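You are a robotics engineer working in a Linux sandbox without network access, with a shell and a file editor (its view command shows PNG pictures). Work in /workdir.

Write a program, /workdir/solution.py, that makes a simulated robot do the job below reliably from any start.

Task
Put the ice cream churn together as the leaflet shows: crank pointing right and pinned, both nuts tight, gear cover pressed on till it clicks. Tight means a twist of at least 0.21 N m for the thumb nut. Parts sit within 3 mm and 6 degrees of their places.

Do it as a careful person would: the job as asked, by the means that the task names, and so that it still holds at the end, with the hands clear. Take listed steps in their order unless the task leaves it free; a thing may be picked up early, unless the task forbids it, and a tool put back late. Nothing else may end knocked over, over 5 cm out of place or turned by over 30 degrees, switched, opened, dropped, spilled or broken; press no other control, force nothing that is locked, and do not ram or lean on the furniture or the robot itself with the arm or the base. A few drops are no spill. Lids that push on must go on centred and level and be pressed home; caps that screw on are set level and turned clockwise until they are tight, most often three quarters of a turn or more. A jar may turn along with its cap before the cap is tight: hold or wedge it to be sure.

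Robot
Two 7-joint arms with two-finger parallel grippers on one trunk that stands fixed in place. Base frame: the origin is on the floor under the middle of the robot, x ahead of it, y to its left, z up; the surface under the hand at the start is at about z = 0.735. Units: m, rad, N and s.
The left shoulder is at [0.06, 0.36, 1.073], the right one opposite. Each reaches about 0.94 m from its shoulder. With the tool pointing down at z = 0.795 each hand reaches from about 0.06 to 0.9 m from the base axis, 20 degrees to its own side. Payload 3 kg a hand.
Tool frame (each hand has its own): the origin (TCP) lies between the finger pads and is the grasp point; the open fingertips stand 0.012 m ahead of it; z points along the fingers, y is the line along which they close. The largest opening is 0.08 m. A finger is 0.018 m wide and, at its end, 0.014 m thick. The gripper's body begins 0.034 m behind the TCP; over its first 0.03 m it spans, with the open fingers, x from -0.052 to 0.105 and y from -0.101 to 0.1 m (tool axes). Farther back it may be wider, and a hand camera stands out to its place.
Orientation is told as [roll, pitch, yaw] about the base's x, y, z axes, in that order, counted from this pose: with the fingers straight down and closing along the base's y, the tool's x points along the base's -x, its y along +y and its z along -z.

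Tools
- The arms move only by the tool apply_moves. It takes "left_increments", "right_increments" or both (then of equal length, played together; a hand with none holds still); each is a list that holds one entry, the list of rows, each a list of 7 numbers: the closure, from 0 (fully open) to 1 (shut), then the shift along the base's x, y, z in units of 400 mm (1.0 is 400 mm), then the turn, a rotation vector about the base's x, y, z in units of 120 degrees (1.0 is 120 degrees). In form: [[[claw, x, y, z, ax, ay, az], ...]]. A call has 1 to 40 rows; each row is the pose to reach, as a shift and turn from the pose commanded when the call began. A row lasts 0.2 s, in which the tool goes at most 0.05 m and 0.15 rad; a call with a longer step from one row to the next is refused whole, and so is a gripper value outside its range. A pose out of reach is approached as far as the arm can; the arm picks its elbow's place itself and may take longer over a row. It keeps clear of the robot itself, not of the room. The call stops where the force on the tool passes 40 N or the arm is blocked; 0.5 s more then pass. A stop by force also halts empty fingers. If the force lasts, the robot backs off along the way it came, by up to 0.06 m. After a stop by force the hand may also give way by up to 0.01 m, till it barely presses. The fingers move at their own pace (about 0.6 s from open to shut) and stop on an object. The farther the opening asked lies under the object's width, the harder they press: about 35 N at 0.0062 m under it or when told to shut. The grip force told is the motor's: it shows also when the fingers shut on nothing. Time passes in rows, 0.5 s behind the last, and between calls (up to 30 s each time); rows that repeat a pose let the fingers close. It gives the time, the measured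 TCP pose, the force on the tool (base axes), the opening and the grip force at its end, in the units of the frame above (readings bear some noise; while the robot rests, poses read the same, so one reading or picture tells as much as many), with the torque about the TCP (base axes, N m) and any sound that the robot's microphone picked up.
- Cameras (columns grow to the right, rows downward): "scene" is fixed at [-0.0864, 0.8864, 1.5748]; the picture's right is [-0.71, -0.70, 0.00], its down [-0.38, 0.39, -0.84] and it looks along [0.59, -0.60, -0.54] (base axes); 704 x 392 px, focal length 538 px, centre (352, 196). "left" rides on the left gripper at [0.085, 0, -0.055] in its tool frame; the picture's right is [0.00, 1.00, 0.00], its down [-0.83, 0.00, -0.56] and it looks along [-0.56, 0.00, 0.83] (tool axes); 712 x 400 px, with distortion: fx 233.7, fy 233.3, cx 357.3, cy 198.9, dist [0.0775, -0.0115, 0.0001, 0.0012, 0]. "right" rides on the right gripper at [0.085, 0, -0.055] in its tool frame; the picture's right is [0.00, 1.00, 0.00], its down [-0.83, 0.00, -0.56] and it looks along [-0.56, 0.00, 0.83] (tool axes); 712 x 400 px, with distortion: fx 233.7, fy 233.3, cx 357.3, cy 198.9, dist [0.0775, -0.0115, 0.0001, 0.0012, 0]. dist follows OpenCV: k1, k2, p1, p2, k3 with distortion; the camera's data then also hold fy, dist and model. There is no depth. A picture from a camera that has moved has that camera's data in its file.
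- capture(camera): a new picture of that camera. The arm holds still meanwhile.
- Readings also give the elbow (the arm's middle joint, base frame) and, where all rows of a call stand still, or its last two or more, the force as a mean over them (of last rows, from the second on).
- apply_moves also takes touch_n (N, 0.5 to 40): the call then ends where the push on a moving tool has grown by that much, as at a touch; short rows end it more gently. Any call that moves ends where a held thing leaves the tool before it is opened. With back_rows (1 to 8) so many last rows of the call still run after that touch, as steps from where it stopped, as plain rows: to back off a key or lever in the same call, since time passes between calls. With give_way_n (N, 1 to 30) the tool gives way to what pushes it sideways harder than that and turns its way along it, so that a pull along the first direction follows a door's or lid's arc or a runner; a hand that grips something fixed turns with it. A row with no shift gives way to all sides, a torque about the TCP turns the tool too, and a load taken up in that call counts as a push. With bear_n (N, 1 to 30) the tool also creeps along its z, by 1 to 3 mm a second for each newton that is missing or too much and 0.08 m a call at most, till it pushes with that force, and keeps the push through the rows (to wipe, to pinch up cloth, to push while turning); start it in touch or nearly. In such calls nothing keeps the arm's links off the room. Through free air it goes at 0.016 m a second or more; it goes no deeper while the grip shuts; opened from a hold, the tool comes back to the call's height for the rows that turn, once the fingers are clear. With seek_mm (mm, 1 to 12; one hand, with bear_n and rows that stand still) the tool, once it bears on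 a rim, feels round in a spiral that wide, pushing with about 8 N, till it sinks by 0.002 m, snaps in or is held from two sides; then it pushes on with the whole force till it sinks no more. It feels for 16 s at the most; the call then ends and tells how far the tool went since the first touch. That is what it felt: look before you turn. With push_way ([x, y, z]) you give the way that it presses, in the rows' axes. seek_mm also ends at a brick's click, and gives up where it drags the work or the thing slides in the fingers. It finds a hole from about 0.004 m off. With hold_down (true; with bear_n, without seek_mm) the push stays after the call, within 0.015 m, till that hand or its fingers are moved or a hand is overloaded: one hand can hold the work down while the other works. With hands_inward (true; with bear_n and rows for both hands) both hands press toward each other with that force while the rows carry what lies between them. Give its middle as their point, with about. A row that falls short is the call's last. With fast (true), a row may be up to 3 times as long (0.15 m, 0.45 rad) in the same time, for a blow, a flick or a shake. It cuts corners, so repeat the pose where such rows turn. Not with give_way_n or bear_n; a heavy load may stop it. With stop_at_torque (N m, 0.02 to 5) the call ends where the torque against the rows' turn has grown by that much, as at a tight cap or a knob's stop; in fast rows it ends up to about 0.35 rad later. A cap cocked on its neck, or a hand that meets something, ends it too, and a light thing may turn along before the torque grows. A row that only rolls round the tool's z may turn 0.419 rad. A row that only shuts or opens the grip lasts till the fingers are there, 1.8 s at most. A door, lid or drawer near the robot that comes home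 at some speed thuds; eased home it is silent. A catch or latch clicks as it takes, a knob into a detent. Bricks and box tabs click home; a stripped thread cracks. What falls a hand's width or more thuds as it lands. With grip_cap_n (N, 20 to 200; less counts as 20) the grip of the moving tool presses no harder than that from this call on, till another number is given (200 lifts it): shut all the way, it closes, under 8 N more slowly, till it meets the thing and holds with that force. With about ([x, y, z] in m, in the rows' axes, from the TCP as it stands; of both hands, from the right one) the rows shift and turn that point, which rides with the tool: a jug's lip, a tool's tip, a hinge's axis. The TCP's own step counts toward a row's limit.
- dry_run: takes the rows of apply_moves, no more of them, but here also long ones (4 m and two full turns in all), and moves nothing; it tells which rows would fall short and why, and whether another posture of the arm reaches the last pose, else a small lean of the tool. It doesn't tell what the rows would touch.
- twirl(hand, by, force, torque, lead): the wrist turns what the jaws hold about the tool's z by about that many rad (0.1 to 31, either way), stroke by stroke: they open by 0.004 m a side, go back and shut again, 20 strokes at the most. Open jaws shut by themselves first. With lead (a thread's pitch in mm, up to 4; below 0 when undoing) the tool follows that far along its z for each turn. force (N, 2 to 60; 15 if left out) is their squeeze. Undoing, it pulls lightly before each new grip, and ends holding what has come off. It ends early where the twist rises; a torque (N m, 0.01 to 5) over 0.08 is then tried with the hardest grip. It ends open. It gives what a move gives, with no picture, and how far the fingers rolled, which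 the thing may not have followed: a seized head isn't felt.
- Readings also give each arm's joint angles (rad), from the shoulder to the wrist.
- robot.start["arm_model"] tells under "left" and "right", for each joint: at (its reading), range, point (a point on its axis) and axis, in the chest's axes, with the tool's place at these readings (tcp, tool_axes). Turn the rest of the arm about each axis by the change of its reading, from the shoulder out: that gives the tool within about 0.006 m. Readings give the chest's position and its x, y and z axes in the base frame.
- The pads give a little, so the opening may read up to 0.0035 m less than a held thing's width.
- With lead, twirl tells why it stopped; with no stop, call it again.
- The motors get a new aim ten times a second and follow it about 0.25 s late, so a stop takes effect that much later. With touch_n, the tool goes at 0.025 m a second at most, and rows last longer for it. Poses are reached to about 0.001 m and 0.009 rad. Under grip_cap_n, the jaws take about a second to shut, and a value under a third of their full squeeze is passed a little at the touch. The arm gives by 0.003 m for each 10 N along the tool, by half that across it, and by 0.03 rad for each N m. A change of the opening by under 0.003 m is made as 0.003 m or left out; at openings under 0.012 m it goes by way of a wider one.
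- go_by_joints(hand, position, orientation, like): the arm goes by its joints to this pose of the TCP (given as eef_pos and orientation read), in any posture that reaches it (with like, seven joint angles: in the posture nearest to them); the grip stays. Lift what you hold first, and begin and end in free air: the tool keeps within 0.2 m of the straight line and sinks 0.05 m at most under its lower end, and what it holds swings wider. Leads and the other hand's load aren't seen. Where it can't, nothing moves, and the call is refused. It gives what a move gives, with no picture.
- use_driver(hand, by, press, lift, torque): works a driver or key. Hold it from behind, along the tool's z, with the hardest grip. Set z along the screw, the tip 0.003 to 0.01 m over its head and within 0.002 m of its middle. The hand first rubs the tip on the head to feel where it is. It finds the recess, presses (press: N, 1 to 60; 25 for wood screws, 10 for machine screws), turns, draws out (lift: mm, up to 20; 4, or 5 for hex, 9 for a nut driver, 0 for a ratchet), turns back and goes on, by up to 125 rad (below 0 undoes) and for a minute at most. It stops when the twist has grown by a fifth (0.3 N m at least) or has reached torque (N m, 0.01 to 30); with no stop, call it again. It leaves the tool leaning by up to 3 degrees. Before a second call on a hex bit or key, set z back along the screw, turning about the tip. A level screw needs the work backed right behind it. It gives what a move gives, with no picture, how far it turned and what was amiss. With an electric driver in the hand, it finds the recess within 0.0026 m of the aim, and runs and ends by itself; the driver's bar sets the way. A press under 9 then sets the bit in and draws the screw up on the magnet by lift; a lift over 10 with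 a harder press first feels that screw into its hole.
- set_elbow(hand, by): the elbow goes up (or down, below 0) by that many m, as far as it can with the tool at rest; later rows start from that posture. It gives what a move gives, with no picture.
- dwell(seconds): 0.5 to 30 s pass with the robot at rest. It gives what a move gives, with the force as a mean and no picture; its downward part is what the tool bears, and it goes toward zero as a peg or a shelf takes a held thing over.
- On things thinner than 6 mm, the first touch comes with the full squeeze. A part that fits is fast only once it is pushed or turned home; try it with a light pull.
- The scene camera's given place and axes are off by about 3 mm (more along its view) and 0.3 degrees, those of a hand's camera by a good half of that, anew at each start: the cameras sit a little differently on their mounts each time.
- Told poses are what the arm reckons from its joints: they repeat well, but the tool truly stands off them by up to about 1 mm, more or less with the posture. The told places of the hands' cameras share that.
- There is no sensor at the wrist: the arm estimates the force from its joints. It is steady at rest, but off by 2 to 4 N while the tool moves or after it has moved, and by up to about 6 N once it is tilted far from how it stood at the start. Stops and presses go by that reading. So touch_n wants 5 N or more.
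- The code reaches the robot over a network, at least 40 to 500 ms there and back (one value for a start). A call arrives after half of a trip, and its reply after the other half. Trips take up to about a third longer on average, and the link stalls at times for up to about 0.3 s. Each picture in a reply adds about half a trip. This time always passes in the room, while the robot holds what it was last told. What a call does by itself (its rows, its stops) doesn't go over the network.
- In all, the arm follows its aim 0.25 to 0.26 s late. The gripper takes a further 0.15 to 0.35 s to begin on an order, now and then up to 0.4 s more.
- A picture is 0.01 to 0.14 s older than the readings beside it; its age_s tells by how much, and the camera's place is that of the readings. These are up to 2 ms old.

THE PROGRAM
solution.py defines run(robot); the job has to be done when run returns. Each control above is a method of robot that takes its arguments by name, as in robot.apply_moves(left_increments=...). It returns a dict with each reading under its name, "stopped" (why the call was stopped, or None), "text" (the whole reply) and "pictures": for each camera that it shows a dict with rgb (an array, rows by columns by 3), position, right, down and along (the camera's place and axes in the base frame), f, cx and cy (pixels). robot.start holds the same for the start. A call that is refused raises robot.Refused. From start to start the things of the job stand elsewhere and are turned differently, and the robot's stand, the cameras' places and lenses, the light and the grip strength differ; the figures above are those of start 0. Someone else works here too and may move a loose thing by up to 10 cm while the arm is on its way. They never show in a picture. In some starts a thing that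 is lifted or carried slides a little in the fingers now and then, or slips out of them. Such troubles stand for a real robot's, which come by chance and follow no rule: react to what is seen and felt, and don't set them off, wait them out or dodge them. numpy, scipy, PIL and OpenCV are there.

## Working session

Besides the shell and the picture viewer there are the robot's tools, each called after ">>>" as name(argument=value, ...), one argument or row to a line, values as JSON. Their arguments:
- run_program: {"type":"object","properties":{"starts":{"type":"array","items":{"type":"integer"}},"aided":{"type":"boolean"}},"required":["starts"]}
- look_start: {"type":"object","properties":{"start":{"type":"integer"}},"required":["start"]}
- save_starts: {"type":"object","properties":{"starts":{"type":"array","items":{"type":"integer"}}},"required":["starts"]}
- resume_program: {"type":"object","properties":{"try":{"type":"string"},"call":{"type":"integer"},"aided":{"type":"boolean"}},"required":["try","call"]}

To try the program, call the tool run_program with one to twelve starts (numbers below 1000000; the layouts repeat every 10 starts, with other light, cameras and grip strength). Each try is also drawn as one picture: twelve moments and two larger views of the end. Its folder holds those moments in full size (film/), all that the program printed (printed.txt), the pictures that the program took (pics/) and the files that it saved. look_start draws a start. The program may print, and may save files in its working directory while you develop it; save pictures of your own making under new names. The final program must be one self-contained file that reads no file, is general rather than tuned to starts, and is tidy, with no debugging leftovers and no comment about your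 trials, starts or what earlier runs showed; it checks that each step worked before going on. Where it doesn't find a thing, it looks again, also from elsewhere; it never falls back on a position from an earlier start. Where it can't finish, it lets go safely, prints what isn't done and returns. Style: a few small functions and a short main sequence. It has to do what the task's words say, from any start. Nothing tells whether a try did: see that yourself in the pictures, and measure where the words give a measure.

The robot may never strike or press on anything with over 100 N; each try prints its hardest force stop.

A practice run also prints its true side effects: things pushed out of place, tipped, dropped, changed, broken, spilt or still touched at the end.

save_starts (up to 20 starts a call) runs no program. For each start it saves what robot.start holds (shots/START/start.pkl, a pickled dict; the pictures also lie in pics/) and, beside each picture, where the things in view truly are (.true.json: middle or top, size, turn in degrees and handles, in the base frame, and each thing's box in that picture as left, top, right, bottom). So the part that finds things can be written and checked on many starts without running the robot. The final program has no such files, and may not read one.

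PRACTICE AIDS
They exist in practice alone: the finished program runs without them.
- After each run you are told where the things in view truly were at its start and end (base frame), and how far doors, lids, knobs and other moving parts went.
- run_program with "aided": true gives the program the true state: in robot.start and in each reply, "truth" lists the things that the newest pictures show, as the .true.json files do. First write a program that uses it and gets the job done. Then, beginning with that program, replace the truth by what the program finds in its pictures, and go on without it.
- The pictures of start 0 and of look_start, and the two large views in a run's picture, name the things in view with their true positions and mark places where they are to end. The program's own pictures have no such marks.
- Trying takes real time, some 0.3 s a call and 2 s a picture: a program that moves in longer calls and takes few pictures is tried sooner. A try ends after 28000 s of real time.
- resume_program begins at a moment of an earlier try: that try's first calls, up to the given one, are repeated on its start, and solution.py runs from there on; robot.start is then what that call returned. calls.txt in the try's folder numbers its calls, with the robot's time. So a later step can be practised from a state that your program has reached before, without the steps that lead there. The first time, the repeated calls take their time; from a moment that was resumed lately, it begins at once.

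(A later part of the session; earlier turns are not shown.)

```bash
cd /workdir; cat src/a_geom.py src/b_see.py
```

```text
"""Puts the ice cream churn together in the order of its leaflet. Units: mm, degrees and N."""
from contextlib import suppress
from dataclasses import dataclass
from functools import cache, cached_property
from itertools import product
from operator import itemgetter

import cv2
import numpy as np
from scipy.ndimage import gaussian_filter1d
from scipy.spatial import cKDTree
from scipy.spatial.transform import Rotation

TABLE, NEAR, FAR, RIGHT, LEFT = 735.0, 515, 1100, -500, 640  # the table's height, and the part of it that is searched
UP = np.array([0.0, 0.0, 1.0])
RANDOM = np.random.default_rng(0)


# ---------------------------------------------------------------- geometry

def pose(x=0.0, y=0.0, z=0.0, yaw=0.0, pitch=0.0, roll=0.0):
    T = np.eye(4)
    T[:3, :3] = Rotation.from_euler('xyz', [roll, pitch, yaw], degrees=True).as_matrix()
    T[:3, 3] = x, y, z
    return T


def inv(T):
    return np.linalg.inv(T)


def moved(T, points):
    return np.asarray(points, float) @ T[:3, :3].T + T[:3, 3]


def unit(v):
    return v / (np.linalg.norm(v, axis=-1, keepdims=True) + 1e-12)


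def wrap(angle, period=360):
    return (angle + period / 2) % period - period / 2


def yaw_of(T):
    return np.degrees(np.arctan2(-T[..., 0, 1], T[..., 1, 1]))


def apart(A, B):
    """The distance and the angle between two poses."""
    return np.linalg.norm(A[:3, 3] - B[:3, 3]), np.degrees(Rotation.from_matrix(A[:3, :3].T @ B[:3, :3]).magnitude())


def line(a, b, step):
    """Points on a segment, each with its direction."""
    a, b = np.array(a, float), np.array(b, float)
    n = max(1, round(np.linalg.norm(b - a) / step))
    return np.c_[a + np.outer((np.arange(n) + 0.5) / n, b - a), np.tile(unit(b - a), (n, 1))]


class Box:
    def __init__(self, colour, x, y, z, at=pose()):
        self.colour, self.at = colour, at
        self.low, self.high = np.array([x, y, z], float).T

    def distance(self, p):
        return np.maximum(self.low - p, p - self.high).max(axis=-1)

    def edges(self, step, eye):
        corners = [np.where([i & 1, i & 2, i & 4], self.high, self.low) for i in range(8)]
        return [line(corners[i], corners[i | bit], step) for i in range(8) for bit in (1, 2, 4) if not i & bit]


class Tube:
    """A tube round z, or its sector within `arc` degrees of x. Two outer radii make it a cone."""

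    def __init__(self, colour, inner, outer, z, at=pose(), arc=180):
        self.colour, self.at, self.arc, self.z = colour, at, np.radians(arc), z
        self.inner, self.outer = inner, np.ones(2) * outer
        self.slope = (self.outer[1] - self.outer[0]) / (z[1] - z[0])
        r = self.outer.max()
        self.low, self.high = np.array([-r, -r, z[0]]), np.array([r, r, z[1]])

    def distance(self, p):
        r, up = np.hypot(p[..., 0], p[..., 1]), p[..., 2] - self.z[0]
        d = np.maximum((r - self.outer[0] - self.slope * up) / np.hypot(1, self.slope),
                       np.maximum(-up, p[..., 2] - self.z[1]))
        if self.inner:
            d = np.maximum(d, self.inner - r)
        if self.arc < np.pi:
            d = np.maximum(d, np.abs(p[..., 1]) * np.cos(self.arc) - p[..., 0] * np.sin(self.arc))
        return d

    def edges(self, step, eye):
        def at(r, a, z):
            return np.stack([r * np.cos(a), r * np.sin(a), z + 0 * a], -1)
        found, ends = [], [-self.arc, self.arc] if self.arc < np.pi else []
        for radii in [self.outer, [self.inner] * 2] if self.inner else [self.outer]:
            n = max(12, round(2 * self.arc * max(radii) / step))
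            a = self.arc * (2 * (np.arange(n) + 0.5) / n - 1)
            found += [np.c_[at(r, a, z), at(1, a + np.pi / 2, 0)] for r, z in zip(radii, self.z)]
            found += [line(at(radii[0], a, self.z[0]), at(radii[1], a, self.z[1]), step) for a in ends]
        found += [line(at(self.inner, a, z), at(r, a, z), step) for a in ends for r, z in zip(self.outer, self.z)]
        grazing = (self.outer[0] + self.slope * (eye[2] - self.z[0])) / (np.hypot(eye[0], eye[1]) + 1e-9)
        for side in (-1, 1) if abs(grazing) < 1 else ():
            a = np.arctan2(eye[1], eye[0]) + side * np.arccos(grazing)
            if np.cos(a) >= np.cos(self.arc):
                outline = line(at(self.outer[0], a, self.z[0]), at(self.outer[1], a, self.z[1]), step)
                found.append(outline * [1, 1, 1, 2, 2, 2])
        return found


class Shape:
    """A union of solids, less those without a colour."""

    def __init__(self, *solids):
        self.solids = [s for s in solids if s.colour]
        self.holes = [s for s in solids if not s.colour]
        corners = np.vstack([moved(s.at, [np.where([i & 1, i & 2, i & 4], s.high, s.low) for i in range(8)])
                             for s in self.solids])
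        self.low, self.high = corners.min(axis=0), corners.max(axis=0)
        self.size = np.linalg.norm(self.high - self.low)
        self.step = np.clip(self.size / 70, 1.2, 3.0)

    @staticmethod
    def distances(solids, p):
        return [s.distance((p - s.at[:3, 3]) @ s.at[:3, :3]) for s in solids]

    def distance(self, p):
        d = np.min(self.distances(self.solids, p), axis=0)
        return np.maximum(d, -np.min(self.distances(self.holes, p), axis=0)) if self.holes else d

    def meets(self, p):
        p = p[((p > self.low - 1) & (p < self.high + 1)).all(axis=1)]
        return len(p) > 0 and self.distance(p).min() < 0.5

    def colours(self, p):
        return np.array([s.colour for s in self.solids])[np.argmin(self.distances(self.solids, p), axis=0)]

    def edges(self, eye):
        """Points and directions of the creases, and of the outlines as seen from `eye`."""
        points, ways = [], []
        for s in self.solids + self.holes:
            e = np.vstack(s.edges(self.step, moved(inv(s.at), eye)))
            points.append(moved(s.at, e[:, :3]))
            ways.append(e[:, 3:] @ s.at[:3, :3].T)
        points, ways = np.vstack(points), np.vstack(ways)
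        outline, ways = np.linalg.norm(ways, axis=1) > 1.5, unit(ways)
        u = unit(np.cross(ways, [0.31, 0.17, 0.93]))
        a = np.arange(16)[:, None, None] * np.pi / 8
        filled = (self.distance(points + 0.6 * (u * np.cos(a) + np.cross(ways, u) * np.sin(a))) < 0).sum(axis=0)
        keep = (filled > 1) & (filled < 15) & (outline | (np.abs(filled - 8) > 1))
        return points[keep], ways[keep]

    def hides(self, points, eye):
        way, t = unit(eye - points), np.full(len(points), 0.7)
        hidden, live = np.zeros(len(points), bool), np.arange(len(points))
        end = np.linalg.norm(eye - points, axis=1)
        for _ in range(45):
            d = self.distance(points[live] + way[live] * t[live, None])
            hidden[live] = d < -0.15
            t[live] += np.maximum(d, 0.8)
            live = live[~hidden[live] & (t[live] < end[live])]
            if not len(live):
                break
        return hidden

    @cache
    def skin(self, step, margin=0.0):
        """Points on the surface, or `margin` off it, and their normals."""
        axes = [np.arange(a - margin - step / 3, b + margin + step, step) for a, b in zip(self.low, self.high)]
        p = np.stack(np.meshgrid(*axes), -1).reshape(-1, 3)
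        p = p[np.abs(self.distance(p) - margin) < 0.7 * step]
        for _ in range(3):
            normal = unit(np.stack([self.distance(p + e) - self.distance(p - e) for e in 0.05 * np.eye(3)], -1))
            p = p - normal * (self.distance(p) - margin)[:, None]
        keep = np.abs(self.distance(p) - margin) < 0.1
        return p[keep], normal[keep]

    @cached_property
    def cloud(self):
        return self.skin(max(1.5, self.size / 200))[0]

    @cached_property
    def middle(self):
        return (self.cloud.min(axis=0) + self.cloud.max(axis=0)) / 2

    def resting(self, pitch, roll):
        """Its pose when it is tipped by these angles and lies on the origin."""
        tip = pose(pitch=pitch, roll=roll)
        points = moved(tip, self.cloud)
        low, high = points.min(axis=0), points.max(axis=0)
        return pose(*-(low + high)[:2] / 2, -low[2]) @ tip


# ---------------------------------------------------------------- pictures

# Red over green, blue over green and green, as logarithms and relative to the table; then their spreads.
COLOURS = {
    'table': ((0.00, 0.00, -0.15), (0.04, 0.04, 0.6)), 'paper': ((0.19, 0.14, 0.2), (0.05, 0.05, 0.3)),
    'cream': ((0.14, 0.10, -0.1), (0.05, 0.05, 0.5)), 'white': ((0.15, 0.19, 0.1), (0.05, 0.05, 0.4)),
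    'steel': ((0.14, 0.17, -0.5), (0.06, 0.06, 0.6)), 'black': ((0.16, 0.19, -0.95), (0.06, 0.06, 0.42)),
    'red': ((1.05, 0.10, -0.8), (0.25, 0.12, 0.8)), 'brown': ((0.45, -0.05, -0.7), (0.12, 0.10, 0.6)),
    'wood': ((0.50, -0.32, -0.7), (0.13, 0.17, 0.7)), 'brass': ((0.30, -0.42, -0.2), (0.10, 0.25, 0.6)),
    'blue': ((-0.40, 0.43, -0.3), (0.12, 0.09, 0.7))}


def tints(rgb):
    red, green, blue = np.moveaxis(np.log(rgb + 8), -1, 0)
    return np.stack([red - green, blue - green, green], -1)


class View:
    """A picture with its camera's pose; `fix` corrects the camera's seat on the hand, `green` is the table's tint."""

    def __init__(self, picture, fix=pose(), green=0, screens=()):
        self.image, self.green = picture['rgb'].astype(np.float32), green
        u, _, vt = np.linalg.svd(np.array([picture['right'], picture['down'], picture['along']]).T)
        told = pose(*1000 * np.array(picture['position']))
        told[:3, :3] = u @ vt
        self.pose, self.screens = told @ fix, list(screens)
        self.eye = self.pose[:3, 3]
        self.focal = np.array([picture['f'], picture.get('fy', picture['f'])])
        self.centre = np.array([picture['cx'], picture['cy']]) - 0.5
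        self.dist = picture.get('dist', np.zeros(5))

    def project(self, points):
        q = (points - self.eye) @ self.pose[:3, :3]
        x, y = (np.clip(q[..., i] / np.maximum(q[..., 2], 1), -1.7, 1.7) for i in (0, 1))
        k1, k2, p1, p2, k3 = self.dist
        r2 = x * x + y * y
        gain = 1 + r2 * (k1 + r2 * (k2 + r2 * k3))
        return self.centre + self.focal * np.stack([x * gain + 2 * p1 * x * y + p2 * (r2 + 2 * x * x),
                                                    y * gain + 2 * p2 * x * y + p1 * (r2 + 2 * y * y)], -1)

    def inside(self, uv, margin=4):
        return ((uv > margin) & (uv < np.array(self.image.shape[1::-1]) - 1 - margin)).all(axis=-1)

    def sees(self, points, things):
        """Which of the points are in the picture, and behind none of the (shape, pose) pairs."""
        seen = self.inside(self.project(points))
        for shape, T in [*self.screens, *things]:
            eye, p = moved(inv(T), self.eye), moved(inv(T), points)
            middle, way = (shape.low + shape.high) / 2, unit(p - eye)
            near = np.linalg.norm(np.cross(middle - eye, way), axis=1) < np.linalg.norm(shape.high - middle)
            if (seen & near).any():
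                seen[seen & near] = ~shape.hides(p[seen & near], eye)
        return seen

    def pixels(self, points):
        """Rows and columns; what is outside the picture lands on its border."""
        uv = self.project(points).round().astype(int)
        return uv[..., 1].clip(0, self.image.shape[0] - 1), uv[..., 0].clip(0, self.image.shape[1] - 1)

    @cached_property
    def likeness(self):
        """For each of the colours, how like it each pixel is, from 0 to 1."""
        seen = tints(cv2.GaussianBlur(self.image, (0, 0), 0.7)) - self.green
        glare = self.image > 249
        pale = glare[..., 1] & ~glare[..., 0]  # too green for the camera to show
        seen[pale] += seen[pale, :2].min(axis=1, keepdims=True).clip(0, 0.15) * [-1, -1, 1]
        misfit = np.array([(((seen - mean) / spread) ** 2).sum(axis=-1) for mean, spread in COLOURS.values()])
        misfit /= 2.8 ** glare.sum(axis=-1)
        likeness = np.exp(0.5 * (misfit.min(axis=0).clip(0, 10) - misfit))
        likeness[1] = cv2.morphologyEx(likeness[1], cv2.MORPH_CLOSE, np.ones((41, 41)))  # paper, with what is printed on it
        return likeness

    def open_pixels(self, things):
        """The pixels that show none of the (shape, pose) pairs."""
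        covered = np.ones(self.image.shape[:2], np.uint8)
        covered[1:-1, 1:-1] = 0
        for shape, T in [*self.screens, *things]:
            for solid in shape.solids:
                rim = moved(T @ solid.at, np.vstack(solid.edges(8, UP))[:, :3])
                if ((rim - self.eye) @ self.pose[:3, 2] > 30).any():
                    cv2.fillConvexPoly(covered, cv2.convexHull(self.project(rim).round().astype(np.int32)), 1)
        return cv2.dilate(covered, np.ones((5, 5))) == 0

    def steps(self, uv, normal, reach):
        """The clearest steps of colour along each normal: their offsets in pixels and weights from 0 to 1."""
        s = np.arange(-reach - 2, reach + 2.1, 0.5)
        along = normal[:, None, ::-1] * [1, -1]
        grids = [(uv[:, None] + s[:, None] * normal[:, None] + t * along).astype(np.float32) for t in (-1.2, 0, 1.2)]
        colour = sum(cv2.remap(self.image, g, None, cv2.INTER_LINEAR, borderMode=cv2.BORDER_REPLICATE) for g in grids) / 3
        slope = 2 * np.linalg.norm(gaussian_filter1d(colour, 1.2, axis=1, order=1), axis=2)
        a, b, c = slope[:, :-2], slope[:, 1:-1], slope[:, 2:]
        contrast = b / (colour[:, 1:-1].mean(axis=2) + 40)
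        weight = np.where((b > a) & (b >= c), contrast ** 2 / (contrast ** 2 + 0.06 ** 2), 0)
        offset = s[1:-1] + 0.25 * (a - c) / np.minimum(a - 2 * b + c, -1e-6)
        best = np.argsort(-weight, axis=1)[:, :2 + reach // 2]
        return np.take_along_axis(offset, best, 1).clip(-99, 99), np.take_along_axis(weight, best, 1)


def nudge(change, frame):
    """The motion that shifts along and turns about the axes of `frame`."""
    step = pose(*change[:3])
    step[:3, :3] = Rotation.from_rotvec(change[3:], degrees=True).as_matrix()
    return frame @ step @ inv(frame)


def measure(view, points, ways, frame, reach):
    """Steps near the projected edges, and how a nudge would move each edge along its normal."""
    uv = view.project(points)
    along = view.project(points + 0.1 * ways) - uv
    normal = unit(along)[:, ::-1] * [1, -1]
    slopes = [((view.project(moved(nudge(e, frame), points)) - uv) * normal).sum(axis=1) / 0.01
              for e in 0.01 * np.eye(6)]
    return (*view.steps(uv, normal, reach), np.stack(slopes, 1))


def match(offset, weight, shift, sigma):
    """For each edge point, the fit of the step that suits a shift best, and its offset."""
    fits = weight * np.exp(-0.5 * ((offset - shift[..., None]) / sigma) ** 2)
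    best = fits.argmax(axis=-1)[..., None]
    return np.take_along_axis(fits, best, -1)[..., 0], np.take_along_axis(offset + 0 * fits, best, -1)[..., 0]


def visible_edges(view, things, others, centre, within):
    """The things' edge points within a distance of `centre` that the view shows, and their directions."""
    points, ways = [], []
    for shape, T in things:
        p, w = shape.edges(moved(inv(T), view.eye))
        points.append(moved(T, p))
        ways.append(w @ T[:3, :3].T)
    points, ways = np.vstack(points), np.vstack(ways)
    keep = np.linalg.norm(points - centre, axis=1) < within
    keep &= np.linalg.norm(np.cross(ways, unit(points - view.eye)), axis=1) > 0.25
    keep[keep] = view.sees(points[keep], [*things, *others])
    return points[keep], ways[keep]


def fit(things, views, frame, spread, others=(), within=999):
    """Fits the edges of (shape, pose) pairs to the views, within `spread` along and about the axes of `frame`.

    Returns the motion that does so, and the share of the edges that the pictures then bear out.
    """
    spread, total, motion, quality = np.array(spread, float), np.zeros(6), pose(), 0.0
    for wide in (True, False):
        placed, found = [(shape, motion @ T) for shape, T in things], []
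        for view in views:
            points, ways = visible_edges(view, placed, others, frame[:3, 3], within)
            if len(points) > 5:
                found.append(measure(view, points, ways, frame, 16 if wide else 4))
        if not found:
            return motion, 0.0
        offset, weight, slopes = (np.concatenate(x) for x in zip(*found))
        slopes, starts = slopes * spread, [np.zeros(6)]
        if wide:
            tries = RANDOM.normal(size=(1200, 6)) * np.linspace(0, 1.3, 1200)[:, None]
            few = slice(None, None, 1 + len(offset) // 250)
            scores = match(offset[few], weight[few], tries @ slopes[few].T, 1.6)[0].sum(axis=1)
            starts = tries[np.argsort(-scores)[:8]] * (spread > 0)
        quality = -1
        for start in starts:
            for sigma in (2, 2, 1.5, 1.5, 1.2, 1, 1, 0.8, 0.8, 0.8) if wide else (1,) * 3 + (0.8,) * 8:
                fits, target = match(offset, weight, slopes @ start, sigma)
                start = np.linalg.solve(slopes.T * fits @ slopes + 4 * np.eye(6), slopes.T * fits @ target - 4 * total)
            if fits.mean() > quality:
                quality, change = fits.mean(), start
        motion, total = nudge(change * spread, frame) @ motion, total + change
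    return motion, quality


def spin(yaws):
    return Rotation.from_rotvec(yaws[:, None] * UP, degrees=True)


@cache
class Figure:
    """A shape as it lies on the table, tipped by two angles: points on it, and a ring of points round it."""
    ways = np.array([pose(yaw=a, pitch=b)[:3, 2] for b in (8, 22, 36, 50, 65) for a in range(0, 360, 30)])

    def __init__(self, shape, period, pitch, roll):
        rng, tip = np.random.default_rng(0), pose(pitch=pitch, roll=roll)
        skin, normals = shape.skin(max(1.5, shape.size / 200))
        self.period, self.rest = period if pitch % 180 == 0 else 360, shape.resting(pitch, roll)
        points, normals, names = moved(self.rest, skin), moved(tip, normals), shape.colours(skin)
        self.radius = np.ptp(points[:, :2], axis=0).max() / 2

        ring = rng.uniform(points.min(axis=0) - 9, points.max(axis=0) + 9, (20000, 3)) * [1, 1, 0]
        footprint = cKDTree(points[:, :2])
        gap, nearest = footprint.query(ring[:, :2], distance_upper_bound=9)
        keep = np.flatnonzero(np.abs(gap - 4 - self.radius / 60) < 1.2)[:60]
        self.ring, self.outward = ring[keep], unit((ring[keep] - points[nearest[keep]]) * [1, 1, 0])
        beside = [points[i, 2] for i in footprint.query_ball_point(self.ring[:, :2], gap[keep] + 3)]
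        self.ring[:, 2], self.rise = [z.min() for z in beside], np.outer([np.ptp(z) for z in beside], UP)

        telling = np.where(names == 'mirror', normals[:, 2] > 0.6, normals[:, 2] > -0.9)
        colours = np.array([list(COLOURS).index(name.replace('mirror', 'steel')) for name in names])
        odds = telling * (1 + 2 * normals[:, 2].clip(0)) / np.sqrt(np.bincount(colours, telling)[colours] + 1)
        pick = rng.choice(len(points), 200, p=odds / odds.sum())
        self.points, self.colours, self.main = points[pick], colours[pick], np.bincount(colours, telling).argmax()
        shown = np.array([(normals[pick] @ way).clip(0) * ~shape.hides(skin[pick], 1e3 * way @ tip[:3, :3]) for way in self.ways])
        shown /= 1 + 2 * normals[pick, 2].clip(0)
        self.shares = shown / (shown.sum(axis=1, keepdims=True) + 0.02 * shown.sum(axis=1).max())

    def at(self, place):
        return pose(*place[:2], TABLE, place[2]) @ self.rest

    def place(self, T):
        T = T @ inv(self.rest)
        return np.array([*T[:2, 3], yaw_of(T)])

    def score(self, places, views, masks):
        """For rows of x, y and yaw: how well the open pixels suit the figure (1 at best), and how many views of it they make."""
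        turns, origins = spin(places[:, 2]), np.c_[places[:, :2], np.full(len(places), TABLE)]
        points, ring = (origins[:, None] + p @ turns.inv().as_matrix() for p in (self.points, self.ring))
        sums = np.zeros((4, len(places)))
        for view, mask in zip(views, masks):
            eye = turns.inv().apply(view.eye - origins)
            behind = ((eye[:, None] - self.ring) * self.outward).sum(axis=-1, keepdims=True) < 0
            on, off = view.pixels(points), view.pixels(ring + behind * self.rise)
            shown = self.shares[((eye - self.points.mean(axis=0)) @ self.ways.T).argmax(axis=1)] * mask[on]
            clear = mask[off] / len(self.ring)
            terms = shown * view.likeness[(self.colours, *on)], shown, clear * (view.likeness[0][off] - view.likeness[self.main][off]), clear
            sums += np.array([t.sum(axis=1) for t in terms]) * (400 / np.linalg.norm(eye, axis=1).clip(400)) ** 2
        alike, shown, bare, clear = sums
        return alike / (shown + 0.2) + 0.5 * (bare / (clear + 0.2) - 1), shown

    def search(self, views, masks, low, high):
        """The likeliest places between two rows of x, y and yaw, the best first."""
        points = self.points[self.colours == self.main]
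        spots = np.mgrid[low[0]:high[0]:4, low[1]:high[1]:4, 0:1].reshape(3, -1).T + (TABLE + points[:, 2].mean()) * UP
        seen = [(mask[view.pixels(spots)], view.likeness[self.main][view.pixels(spots)]) for view, mask in zip(views, masks)]
        odds = (sum(shown * alike for shown, alike in seen) / sum((shown for shown, _ in seen), 0.5)) ** 3 + 1e-9
        yaws = RANDOM.uniform(low[2], high[2], 3000)
        tries = RANDOM.choice(spots, 3000, p=odds / odds.sum()) - spin(yaws).apply(RANDOM.choice(points, 3000))
        tries, scale = np.c_[tries[:, :2], yaws], np.array([self.radius, self.radius, 57])
        for wobble in (0.25, 0.18, 0.12, 0.08, 0.05, 0.03, 0):
            tries = tries.clip(low, high)
            tries, best = tries[np.argsort(-self.score(tries, views, masks)[0])], []
            while len(tries) and len(best) < 8 + 100 * wobble:
                best.append(tries[0])
                tries = tries[np.linalg.norm(wrap(tries - tries[0], np.array([1e4, 1e4, self.period or 1])) / scale, axis=1) > 0.5]
            tries = np.vstack([best, *(best + wobble * scale * RANDOM.normal(size=(24, len(best), 3)))])
        return np.array(best)
```

```bash
cd /workdir; cat src/c_parts.py src/d_arm.py
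```

```text
# ---------------------------------------------------------------- parts
# A part's axes are those of the finished churn: x away from the robot, y to the left.

TUB = Shape(
    Tube('wood', 78.2, 85.7, (0, 117)), Tube('wood', 0, 78.3, (0, 14)), Tube('mirror', 41.6, 44.3, (0, 26)),
    *[Box('mirror', (45.4, 79), (-1.5, 1.5), (0, 83), pose(yaw=a)) for a in (61, 119, -61, -119)],
    *[Box('red', (-25.7, 25.7), (81.3, 109), (120, 128), pose(yaw=a)) for a in (0, 180)],
    *[Tube('mirror', 0, 4, (127.9, 148.3), pose(y=y)) for y in (-97, 97)])
CAN = Shape(
    Tube('mirror', 37, 37.7, (0, 98)), Tube('steel', 35.6, 37.1, (0.9, 98)), Tube('steel', 0, 35.7, (0.9, 3)),
    Tube('table', 0, 37.1, (0, 1)))  # when it lies, its bottom mirrors the table
DASHER = Shape(
    Tube('mirror', 0, 4.8, (0, 111)), Box('mirror', (-3.5, 3.5), (-3.5, 3.5), (110.9, 126)),
    *[Box('cream', (-33.5, 33.5), (-2.2, 2.2), z, pose(yaw=a)) for a in (0, 90) for z in ((0, 8), (36, 43), (68, 75))],
    *[Box('cream', (26, 33.5), (-2.2, 2.2), (0, 75), pose(yaw=a)) for a in (0, 90, 180, 270)])
LID = Shape(Tube('white', 5.9, 41.5, (0, 10.7)), Tube('white', 5.9, 12.9, (10.6, 22)))
PACK = Shape(Tube('blue', 47.6, 74, (0, 90.5), pose(-61), arc=55), Tube('white', 0, 11.3, (90.4, 109.5)))
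FRAME = Shape(
    Box('red', (-16, 16), (-84.1, 84.1), (0, 8)), Box('red', (-69, 46.5), (-10.6, 10.6), (0, 19)),
    *[Box('red', (-26, 26), (84, 110.8), (0, 8), pose(yaw=a)) for a in (0, 180)],
    Tube('red', 0, 22.8, (0, 20.5)), Tube(None, 0, 18.8, (8, 20.6)),
    Box('steel', (-106, -68.9), (-6, 6), (7, 19)), Tube(None, 0, 2.7, (6.9, 19.1), pose(-96.3)),
    *[Tube(None, 0, r, (-0.1, 8.1), pose(y=y)) for y, r in ((97, 4.5), (-97, 4.5), (0, 5.8))])
NUT = Shape(Tube('brass', 4.5, 13, (5, 18)), Tube('brass', 4.5, 8, (0, 5.1)))
GEAR = Shape(
    Tube('brass', 0, 15, (0, 7.7)), Tube('brass', 0, 9, (7.6, 26)), Box(None, (-3.9, 3.9), (-3.9, 3.9), (-0.1, 26.1)),
    *[Box('brass', (-17.5, 17.5), (-1, 1), (0, 7.7), pose(yaw=22.5 * i + 3)) for i in range(8)])
COVER = Shape(
    Tube('black', 0, 18.4, (0, 4.1)), Tube('black', 0, 22.6, (4, 23)), Tube('black', 0, (22.6, 21.2), (23, 24.5)),
    Tube(None, 0, 15.2, (-0.1, 19)))
CRANK = Shape(
    Tube('red', 0, 12.4, (-16, 0), pose(pitch=90)), Box(None, (-16.1, 0.1), (-6.5, 6.5), (-6.5, 6.5)),
    Box('red', (-12.5, -4.5), (-70, -10), (-6.5, 6.5)),
    *[Tube('brown', 0, r, x, pose(y=-70, pitch=90))
      for r, x in ((12, (-60, -25)), ((12, 8.6), (-25, -14.5)), (8.6, (-14.5, -2)))])
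PIN = Shape(Tube('mirror', 0, (0.8, 2), (0, 4.5)), Tube('mirror', 0, 2, (4.4, 20.4)), Tube('brass', 0, 7, (20.3, 35.8)))
HOLDER = Shape(Tube('brown', 0, 17, (0, 4)), Tube('brown', 0, 10.8, (3.9, 19.6)))
LEAFLET = Shape(Box('paper', (0, 2), (-210, 210), (0, 297), pose(pitch=27)))
HAND = Shape(
    Box('hand', (-22, 22), (-102, 102), (34, 110)), Box('hand', (-32, 32), (-102, 102), (55, 110)),
    Box('hand', (-112, -72), (-16, 16), (44, 86)), Box('hand', (-85, -20), (-10, 10), (65, 100)),
    Box('hand', (30, 54), (-18, 18), (44, 83)), Tube('hand', 0, 48, (110, 200)), Box('hand', (-40, 40), (-90, 90), (110, 170)))


@cache
def fingers(opening):
    return Shape(*[Box('hand', (-wide, wide), (opening / 2, opening / 2 + thick), z, pose(yaw=a)) for a in (0, 180)
                   for wide, thick, z in ((9.5, 14, (-12, 0)), (11, 17, (0, 12)), (11, 23, (12, 24)), (11, 29, (24, 40)))])


class PadOutlines:
    """The edges of the open pads that stand out best in the hand's camera."""
    low, high = np.zeros(3), np.ones(3)
    corners = np.array([[-6.05, 43.26, -11.94], [-7.21, 50.39, -11.09], [-9.46, 49.04, 4.66], [8.91, 48.39, 5.28],
                        [10.13, 43.12, 4.5]])

    def edges(self, eye):
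        e = np.vstack([line(0.9 * a + 0.1 * b, 0.1 * a + 0.9 * b, 0.7)
                       for c in (self.corners, self.corners * [1, -1, 1]) for a, b in zip(c, c[1:])])
        return e[:, :3], e[:, 3:]

    def hides(self, points, eye):
        return np.zeros(len(points), bool)


UPRIGHT, SIDE, OVER = (0, 0), (90, 0), (180, 0)  # ways to lie on the table, as pitch and roll


@dataclass(eq=False)
class Part:
    name: str
    shape: Shape
    period: int = 360         # the turn after which it is the same again; 0 for round parts
    parent: 'Part' = None     # what it goes onto
    seat: np.ndarray = None   # where it comes to rest there
    entry: tuple = ()         # the shift from that place to where it stands free
    catch: float = 0          # once it is this near to its seat, nothing can hold it up
    pinches: tuple = ()       # where it can be held: a pose with y from pad to pad, the width there, and a cost
    rests: tuple = (UPRIGHT,)  # the ways in which it can lie
    sway: tuple = ()          # one of these ways, and a tilt from which it drops into it
    sag: float = 0            # the roll at which it hangs on its seat
    base: object = None       # the part or the arm that carries it
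    local: np.ndarray = None  # its pose there, or in the room
    figure: Figure = None     # how it lies on the table
    lost: bool = True
    tumbled: bool = False     # whether it may lie in another way than it did
    balked: tuple = ()        # the hand's poses in which it failed to take it

    @property
    def pose(self):
        return self.base.pose @ self.local if self.base else self.local

    @pose.setter
    def pose(self, T):
        self.local = inv(self.base.pose) @ T if self.base else T

    @property
    def body(self):
        return self.shape, self.pose

    @property
    def middle(self):
        return moved(self.pose, self.shape.middle)

    @property
    def mounted(self):
        return isinstance(self.base, Part)

    @property
    def droop(self):
        """How far below the TCP it would hang if it swung between the pads that hold it."""
        return np.linalg.norm(moved(self.local, self.shape.cloud)[:, ::2], axis=1).max()

    def target(self, off=0.0):
        """Its seat in the room, or a pose so far out along the way to it."""
        return self.parent.pose @ self.seat @ pose(*off * unit(np.array(self.entry)))

    def short(self):
        """How far it still is from its seat along that way."""
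        return (inv(self.target()) @ self.pose)[:3, 3] @ unit(np.array(self.entry))

    def hand_to(self, base):
        T, self.base = self.pose, base
        self.pose = T

    def lose(self):
        self.hand_to(None)
        self.lost = self.tumbled = True

    def settle(self):
        """Takes the part to rest on its seat, but for the play that it has there."""
        off = pose() if self.lost else inv(self.target()) @ self.pose
        self.base, self.lost = self.parent, False
        self.local = self.seat @ pose(*off[:2, 3], 0, wrap(yaw_of(off), self.period) if self.period else 0, 0, self.sag)

    def turns(self):
        return np.array([pose(yaw=a) for a in range(0, 360, self.period or 15)])


def across(z, width, yaws=(0,), cost=0.0, x=0.0, y=0.0):
    return [(pose(x, y, z, yaw), width, cost) for yaw in yaws]


def churn():
    """The parts in the order of the leaflet."""
    any_way, all_round = (UPRIGHT, SIDE, OVER), range(0, 180, 15)
    tub = Part('tub', TUB, 180)
    can = Part('can', CAN, 0, tub, pose(z=14), (0, 0, 104), 8,
               across(85, 76) + across(50, 76, cost=2) + across(13, 76, cost=6), (UPRIGHT, SIDE))
    dasher = Part('dasher', DASHER, 90, can, pose(z=4), (0, 0, 96), 20,
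                  across(117, 9) + across(99, 10, all_round[1:6], 2) + across(30, 50, [45], 8, 15, 15),
                  (UPRIGHT, (-45, 90), (0, 90)))
    lid = Part('lid', LID, 0, can, pose(z=91), (0, 0, 41), 4.5, across(16, 26))
    packs = [Part('pack', PACK, 360, tub, pose(yaw=a) @ pose(61, 0, 14), (0, 0, 104), 9, across(101, 22.5, all_round),
                  (UPRIGHT, SIDE, (-90, 0))) for a in (0, 180)]
    frame = Part('frame', FRAME, 360, tub, pose(z=128), (0, 0, 21), 0.9,
                 across(11, 21, x=-37) + across(11, 21, cost=2, x=-58) + across(13, 12, cost=8, x=-82)
                 + across(11, 32, [90], 8, y=42) + across(11, 32, [90], 8, y=-42))
    nuts = [Part('nut', NUT, 0, frame, pose(0, y, 15.5), (0, 0, 6), 3, across(12, 27) + across(8, 27, cost=2),
                 (*any_way, (45, 0)), (SIDE, 18)) for y in (97, -97)]
    gear = Part('gear', GEAR, 90, frame, pose(z=8), (0, 0, 13), 5,
                across(18.5, 17.5, all_round[:6]) + across(4, 35, cost=4), (UPRIGHT, (115, 0), OVER), (UPRIGHT, 43))
    cover = Part('cover', COVER, 0, frame, pose(z=16.5), (0, 0, 18), 7, across(15, 45) + across(10, 45, cost=2),
                 any_way, (SIDE, 12))
    crank = Part('crank', CRANK, 360, frame, pose(-70, 0, 13), (-39, 0, 0), 4,
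                 across(0, 9, [90], 0, -8.5, -27) + across(0, 24, [0], 2, -50, -70), any_way, sag=4)
    pin = Part('pin', PIN, 0, frame, pose(-96.3, 0, -0.5), (0, 0, 21), 10, across(28.5, 14), (SIDE, OVER), (SIDE, 24))
    return [tub, can, dasher, lid, *packs, frame, *nuts, gear, cover, crank, pin]


# ---------------------------------------------------------------- arms

CAMERA = pose(-85, 0, 55, 90, 0, 145.77)  # where it is meant to sit on the hand
GIVE = np.array([0.2, 0.2, 0.65])         # how far the tool stays behind the arm's aim, for each N on it


def above(H, height):
    """The pose from which the hand comes down to this one with no sideways sweep of its fingers."""
    return pose(*height * unit(UP - H[2, 1] * H[:3, 1])) @ H


class Setback(Exception):
    """A step went wrong and may be tried again."""


class Arm:
    """One arm. A hand's pose has its origin at the TCP, z up the fingers and the camera toward -x."""

    def __init__(self, robot, side):
        self.robot, self.side, self.sign = robot, side, 1 if side == 'left' else -1
        self.shoulder, self.home = np.array([60, 360 * self.sign, 1073]), pose(470, 400 * self.sign, 1060)
        self.opening, self.bias, self.heard = 80, np.zeros(3), False
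        self.read(robot.start)
        self.calibrate(robot.start['pictures'][side])

    def read(self, reply):
        position, angles, width, self.joints, self.force = (np.array(reply[f'{self.side}_{name}']) for name in (
            'eef_pos', 'orientation', 'gripper_width', 'joint angles', 'ft_force'))
        self.pose = pose(*1000 * position + self.bias, *np.degrees(angles[::-1]))
        self.reply, self.width, self.wrist = reply, 1000 * width, np.degrees(self.joints[6])
        self.heard |= 'heard' in reply

    def locate(self, picture):
        """Takes the hand's pose from that of its camera; in free air the arm's aim is there too."""
        H = View(picture).pose @ inv(CAMERA)
        self.bias += H[:3, 3] - self.pose[:3, 3]
        self.pose = self.aim = H

    def calibrate(self, picture):
        """Finds how the camera truly sits from the outlines of the open finger pads, and how it shows the table."""
        self.locate(picture)
        view, H = View(picture), self.pose
        guesses = [H @ pose(d, 0, -d) @ inv(H) for d in (0, 3, -3)]
        fits = [(g, *fit([(PadOutlines(), g @ H)], [view], H, (1.5, 1.5, 1.5, 0, 0, 0))) for g in guesses]
        guess, motion, _ = max(fits, key=lambda f: f[2])
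        self.fix = inv(view.pose) @ inv(motion @ guess) @ view.pose
        table = np.array(list(product(range(540, 900, 6), range(-400, 500, 6), [TABLE])))
        pixels = view.image[view.pixels(table[view.inside(view.project(table))])]
        seen = tints(pixels)
        usual = np.median(seen, axis=0)
        bare = (np.abs(seen - usual)[:, :2].max(axis=1) < 0.13) & (pixels.max(axis=1) < 245)  # no things, no glare
        self.green = np.r_[np.median(seen[bare, :2], axis=0), usual[2] - 0.05]

    def look(self):
        picture = self.robot.capture(camera=self.side)['pictures'][self.side]
        self.locate(picture)
        return View(picture, self.fix, self.green, [(fingers(round(self.width) - 2), self.pose @ pose(z=-1))])

    # -------- reach

    def bearing(self, H):
        away = H[..., :2, 3] - self.shoulder[:2]
        return np.degrees(np.arctan2(away[..., 1], away[..., 0]))

    def slack(self, H):
        """How much farther the arm could stretch at these poses."""
        x, y, z = np.einsum('...ji,...j->i...', H[..., :3, :3], self.shoulder - H[..., :3, 3])
        return 719 - np.hypot(z - 207, np.hypot(x, y) - 88)

    def strain(self, H):
        """What it costs to stand at these poses: little in the middle of the arm's ranges, infinite beyond them."""
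        turn, slack = wrap(yaw_of(H) - self.bearing(H) + 45 * self.sign), self.slack(H)
        lean, roll = np.degrees([np.arccos(H[..., 2, 2].clip(-1, 1)), np.arcsin(np.abs(H[..., 2, 1]).clip(0, 1))])
        across = -self.sign * (H[..., 1, 3] + 207 * H[..., 1, 2])  # how far the wrist is on the other arm's side
        beyond = (slack < 7) | (np.abs(turn) > 150 - lean / 2) | (lean > 51) | (roll > 35) | (across > 170)
        cost = np.abs(turn - 45 * self.sign) / 120 + (30 - slack).clip(0) / 12 + (lean + roll) / 32 + across.clip(0) / 100
        return np.where(beyond, np.inf, cost)

    def wrist_balls(self, H):
        """For each of the poses, the middles of balls of 70 mm radius that hold the wrist and the forearm's end."""
        up = H[:, :3, 2]
        forearm = unit(H[:, :3, 3] + 207 * up - self.shoulder)
        side = unit(np.cross(up, forearm))
        middle = H[:, :3, 3] + 207 * up - 88 * np.cross(side, up)
        return np.stack([middle + a * side - b * forearm for a, b in product((-85, 0, 85), (0, 90))], 1)

    def drawn_in(self, H):
        while self.slack(H) < 2:
            H = pose(*unit(self.shoulder - H[:3, 3])) @ H
        return H

    # -------- moving

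    def numbers(self, H, wrist):
        """x, y, z, yaw, pitch and roll; the yaw is counted so that the last joint is within half a turn of `wrist`."""
        roll, pitch, yaw = Rotation.from_matrix(H[:3, :3]).as_euler('xyz', degrees=True)
        middle = self.bearing(H) + wrist * self.sign
        return np.array([*H[:3, 3], middle + wrap(yaw - middle), pitch, roll])

    def path(self, goal, step=35):
        start = self.numbers(self.aim, self.wrist)
        end = self.numbers(goal, self.wrist if apart(self.aim, goal)[1] < 10 else -45)
        count = int(max(np.linalg.norm(end[:3] - start[:3]) / step, np.linalg.norm(end[3:] - start[3:]) / 7)) + 1
        return [pose(*n) for n in np.linspace(start, end, count + 1)[1:]]

    def row(self, H):
        turn = Rotation.from_matrix(H[:3, :3] @ self.aim[:3, :3].T).as_rotvec(degrees=True)
        return np.r_[1 - self.opening / 80, (H[:3, 3] - self.aim[:3, 3]) / 400, turn / 120].tolist()

    def play(self, path, **options):
        """Runs one call along the poses; tells why it ended early, if it did."""
        try:
            self.read(self.robot.apply_moves(**{self.side + '_increments': [[self.row(H) for H in path]]}, **options))
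        except self.robot.Refused as refusal:
            raise Setback(refusal) from None
        stop = self.reply['stopped'] or next((key for key in self.reply if 'out of reach' in key), None)
        self.aim = self.pose if stop else path[-1]
        return stop

    def move(self, goal, step=35, **options):
        """Goes straight to the pose, or as nearly as the arm reaches, by `step` mm a row."""
        path = [self.drawn_in(H) for H in self.path(goal, step)]
        turn = sum(apart(A, B)[1] for A, B in zip(path, path[1:]))
        for piece in np.array_split(path, int(max(len(path) / 39, turn / 140)) + 1):
            stop = self.play(piece, **options)
            if stop:
                return stop

    def go(self, goal, step, **options):
        stop = self.move(goal, step, **options)
        if stop:
            raise Setback(stop)

    def rise(self, height, step):
        self.go(pose(z=height) @ self.aim, step)

    def lower(self, goal):
        """Comes down the last bit by feel; it may touch just short of the pose."""
        if self.move(goal, 4, touch_n=8) and apart(self.pose, goal)[0] > 3.5:
            raise Setback('the hand has met something')

    def bear(self, way, force, **options):
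        """Pushes that way with a force, and keeps it up."""
        if not self.play([self.aim] * 10, bear_n=force, push_way=way.tolist(), **options):
            self.aim = pose(*way * np.clip(-self.force @ way, 0, force) * GIVE) @ self.pose

    def untwist(self):
        """Takes the arm's usual posture, at its home."""
        with suppress(self.robot.Refused):
            self.read(self.robot.go_by_joints(hand=self.side, position=(self.home[:3, 3] / 1000).tolist(),
                                              orientation=[0, 0, 0], like=[0, -0.4, 0, 2.4, 0, 1.1, 0]))
        self.aim = self.pose

    def twirl(self, **options):
        self.read(self.robot.twirl(hand=self.side, **options))
        self.aim, self.opening = self.pose, min(80, self.width)
        return self.reply['stopped'] or ''

    def set_jaws(self, opening):
        self.opening = min(80, opening)
        self.play([self.aim])
```

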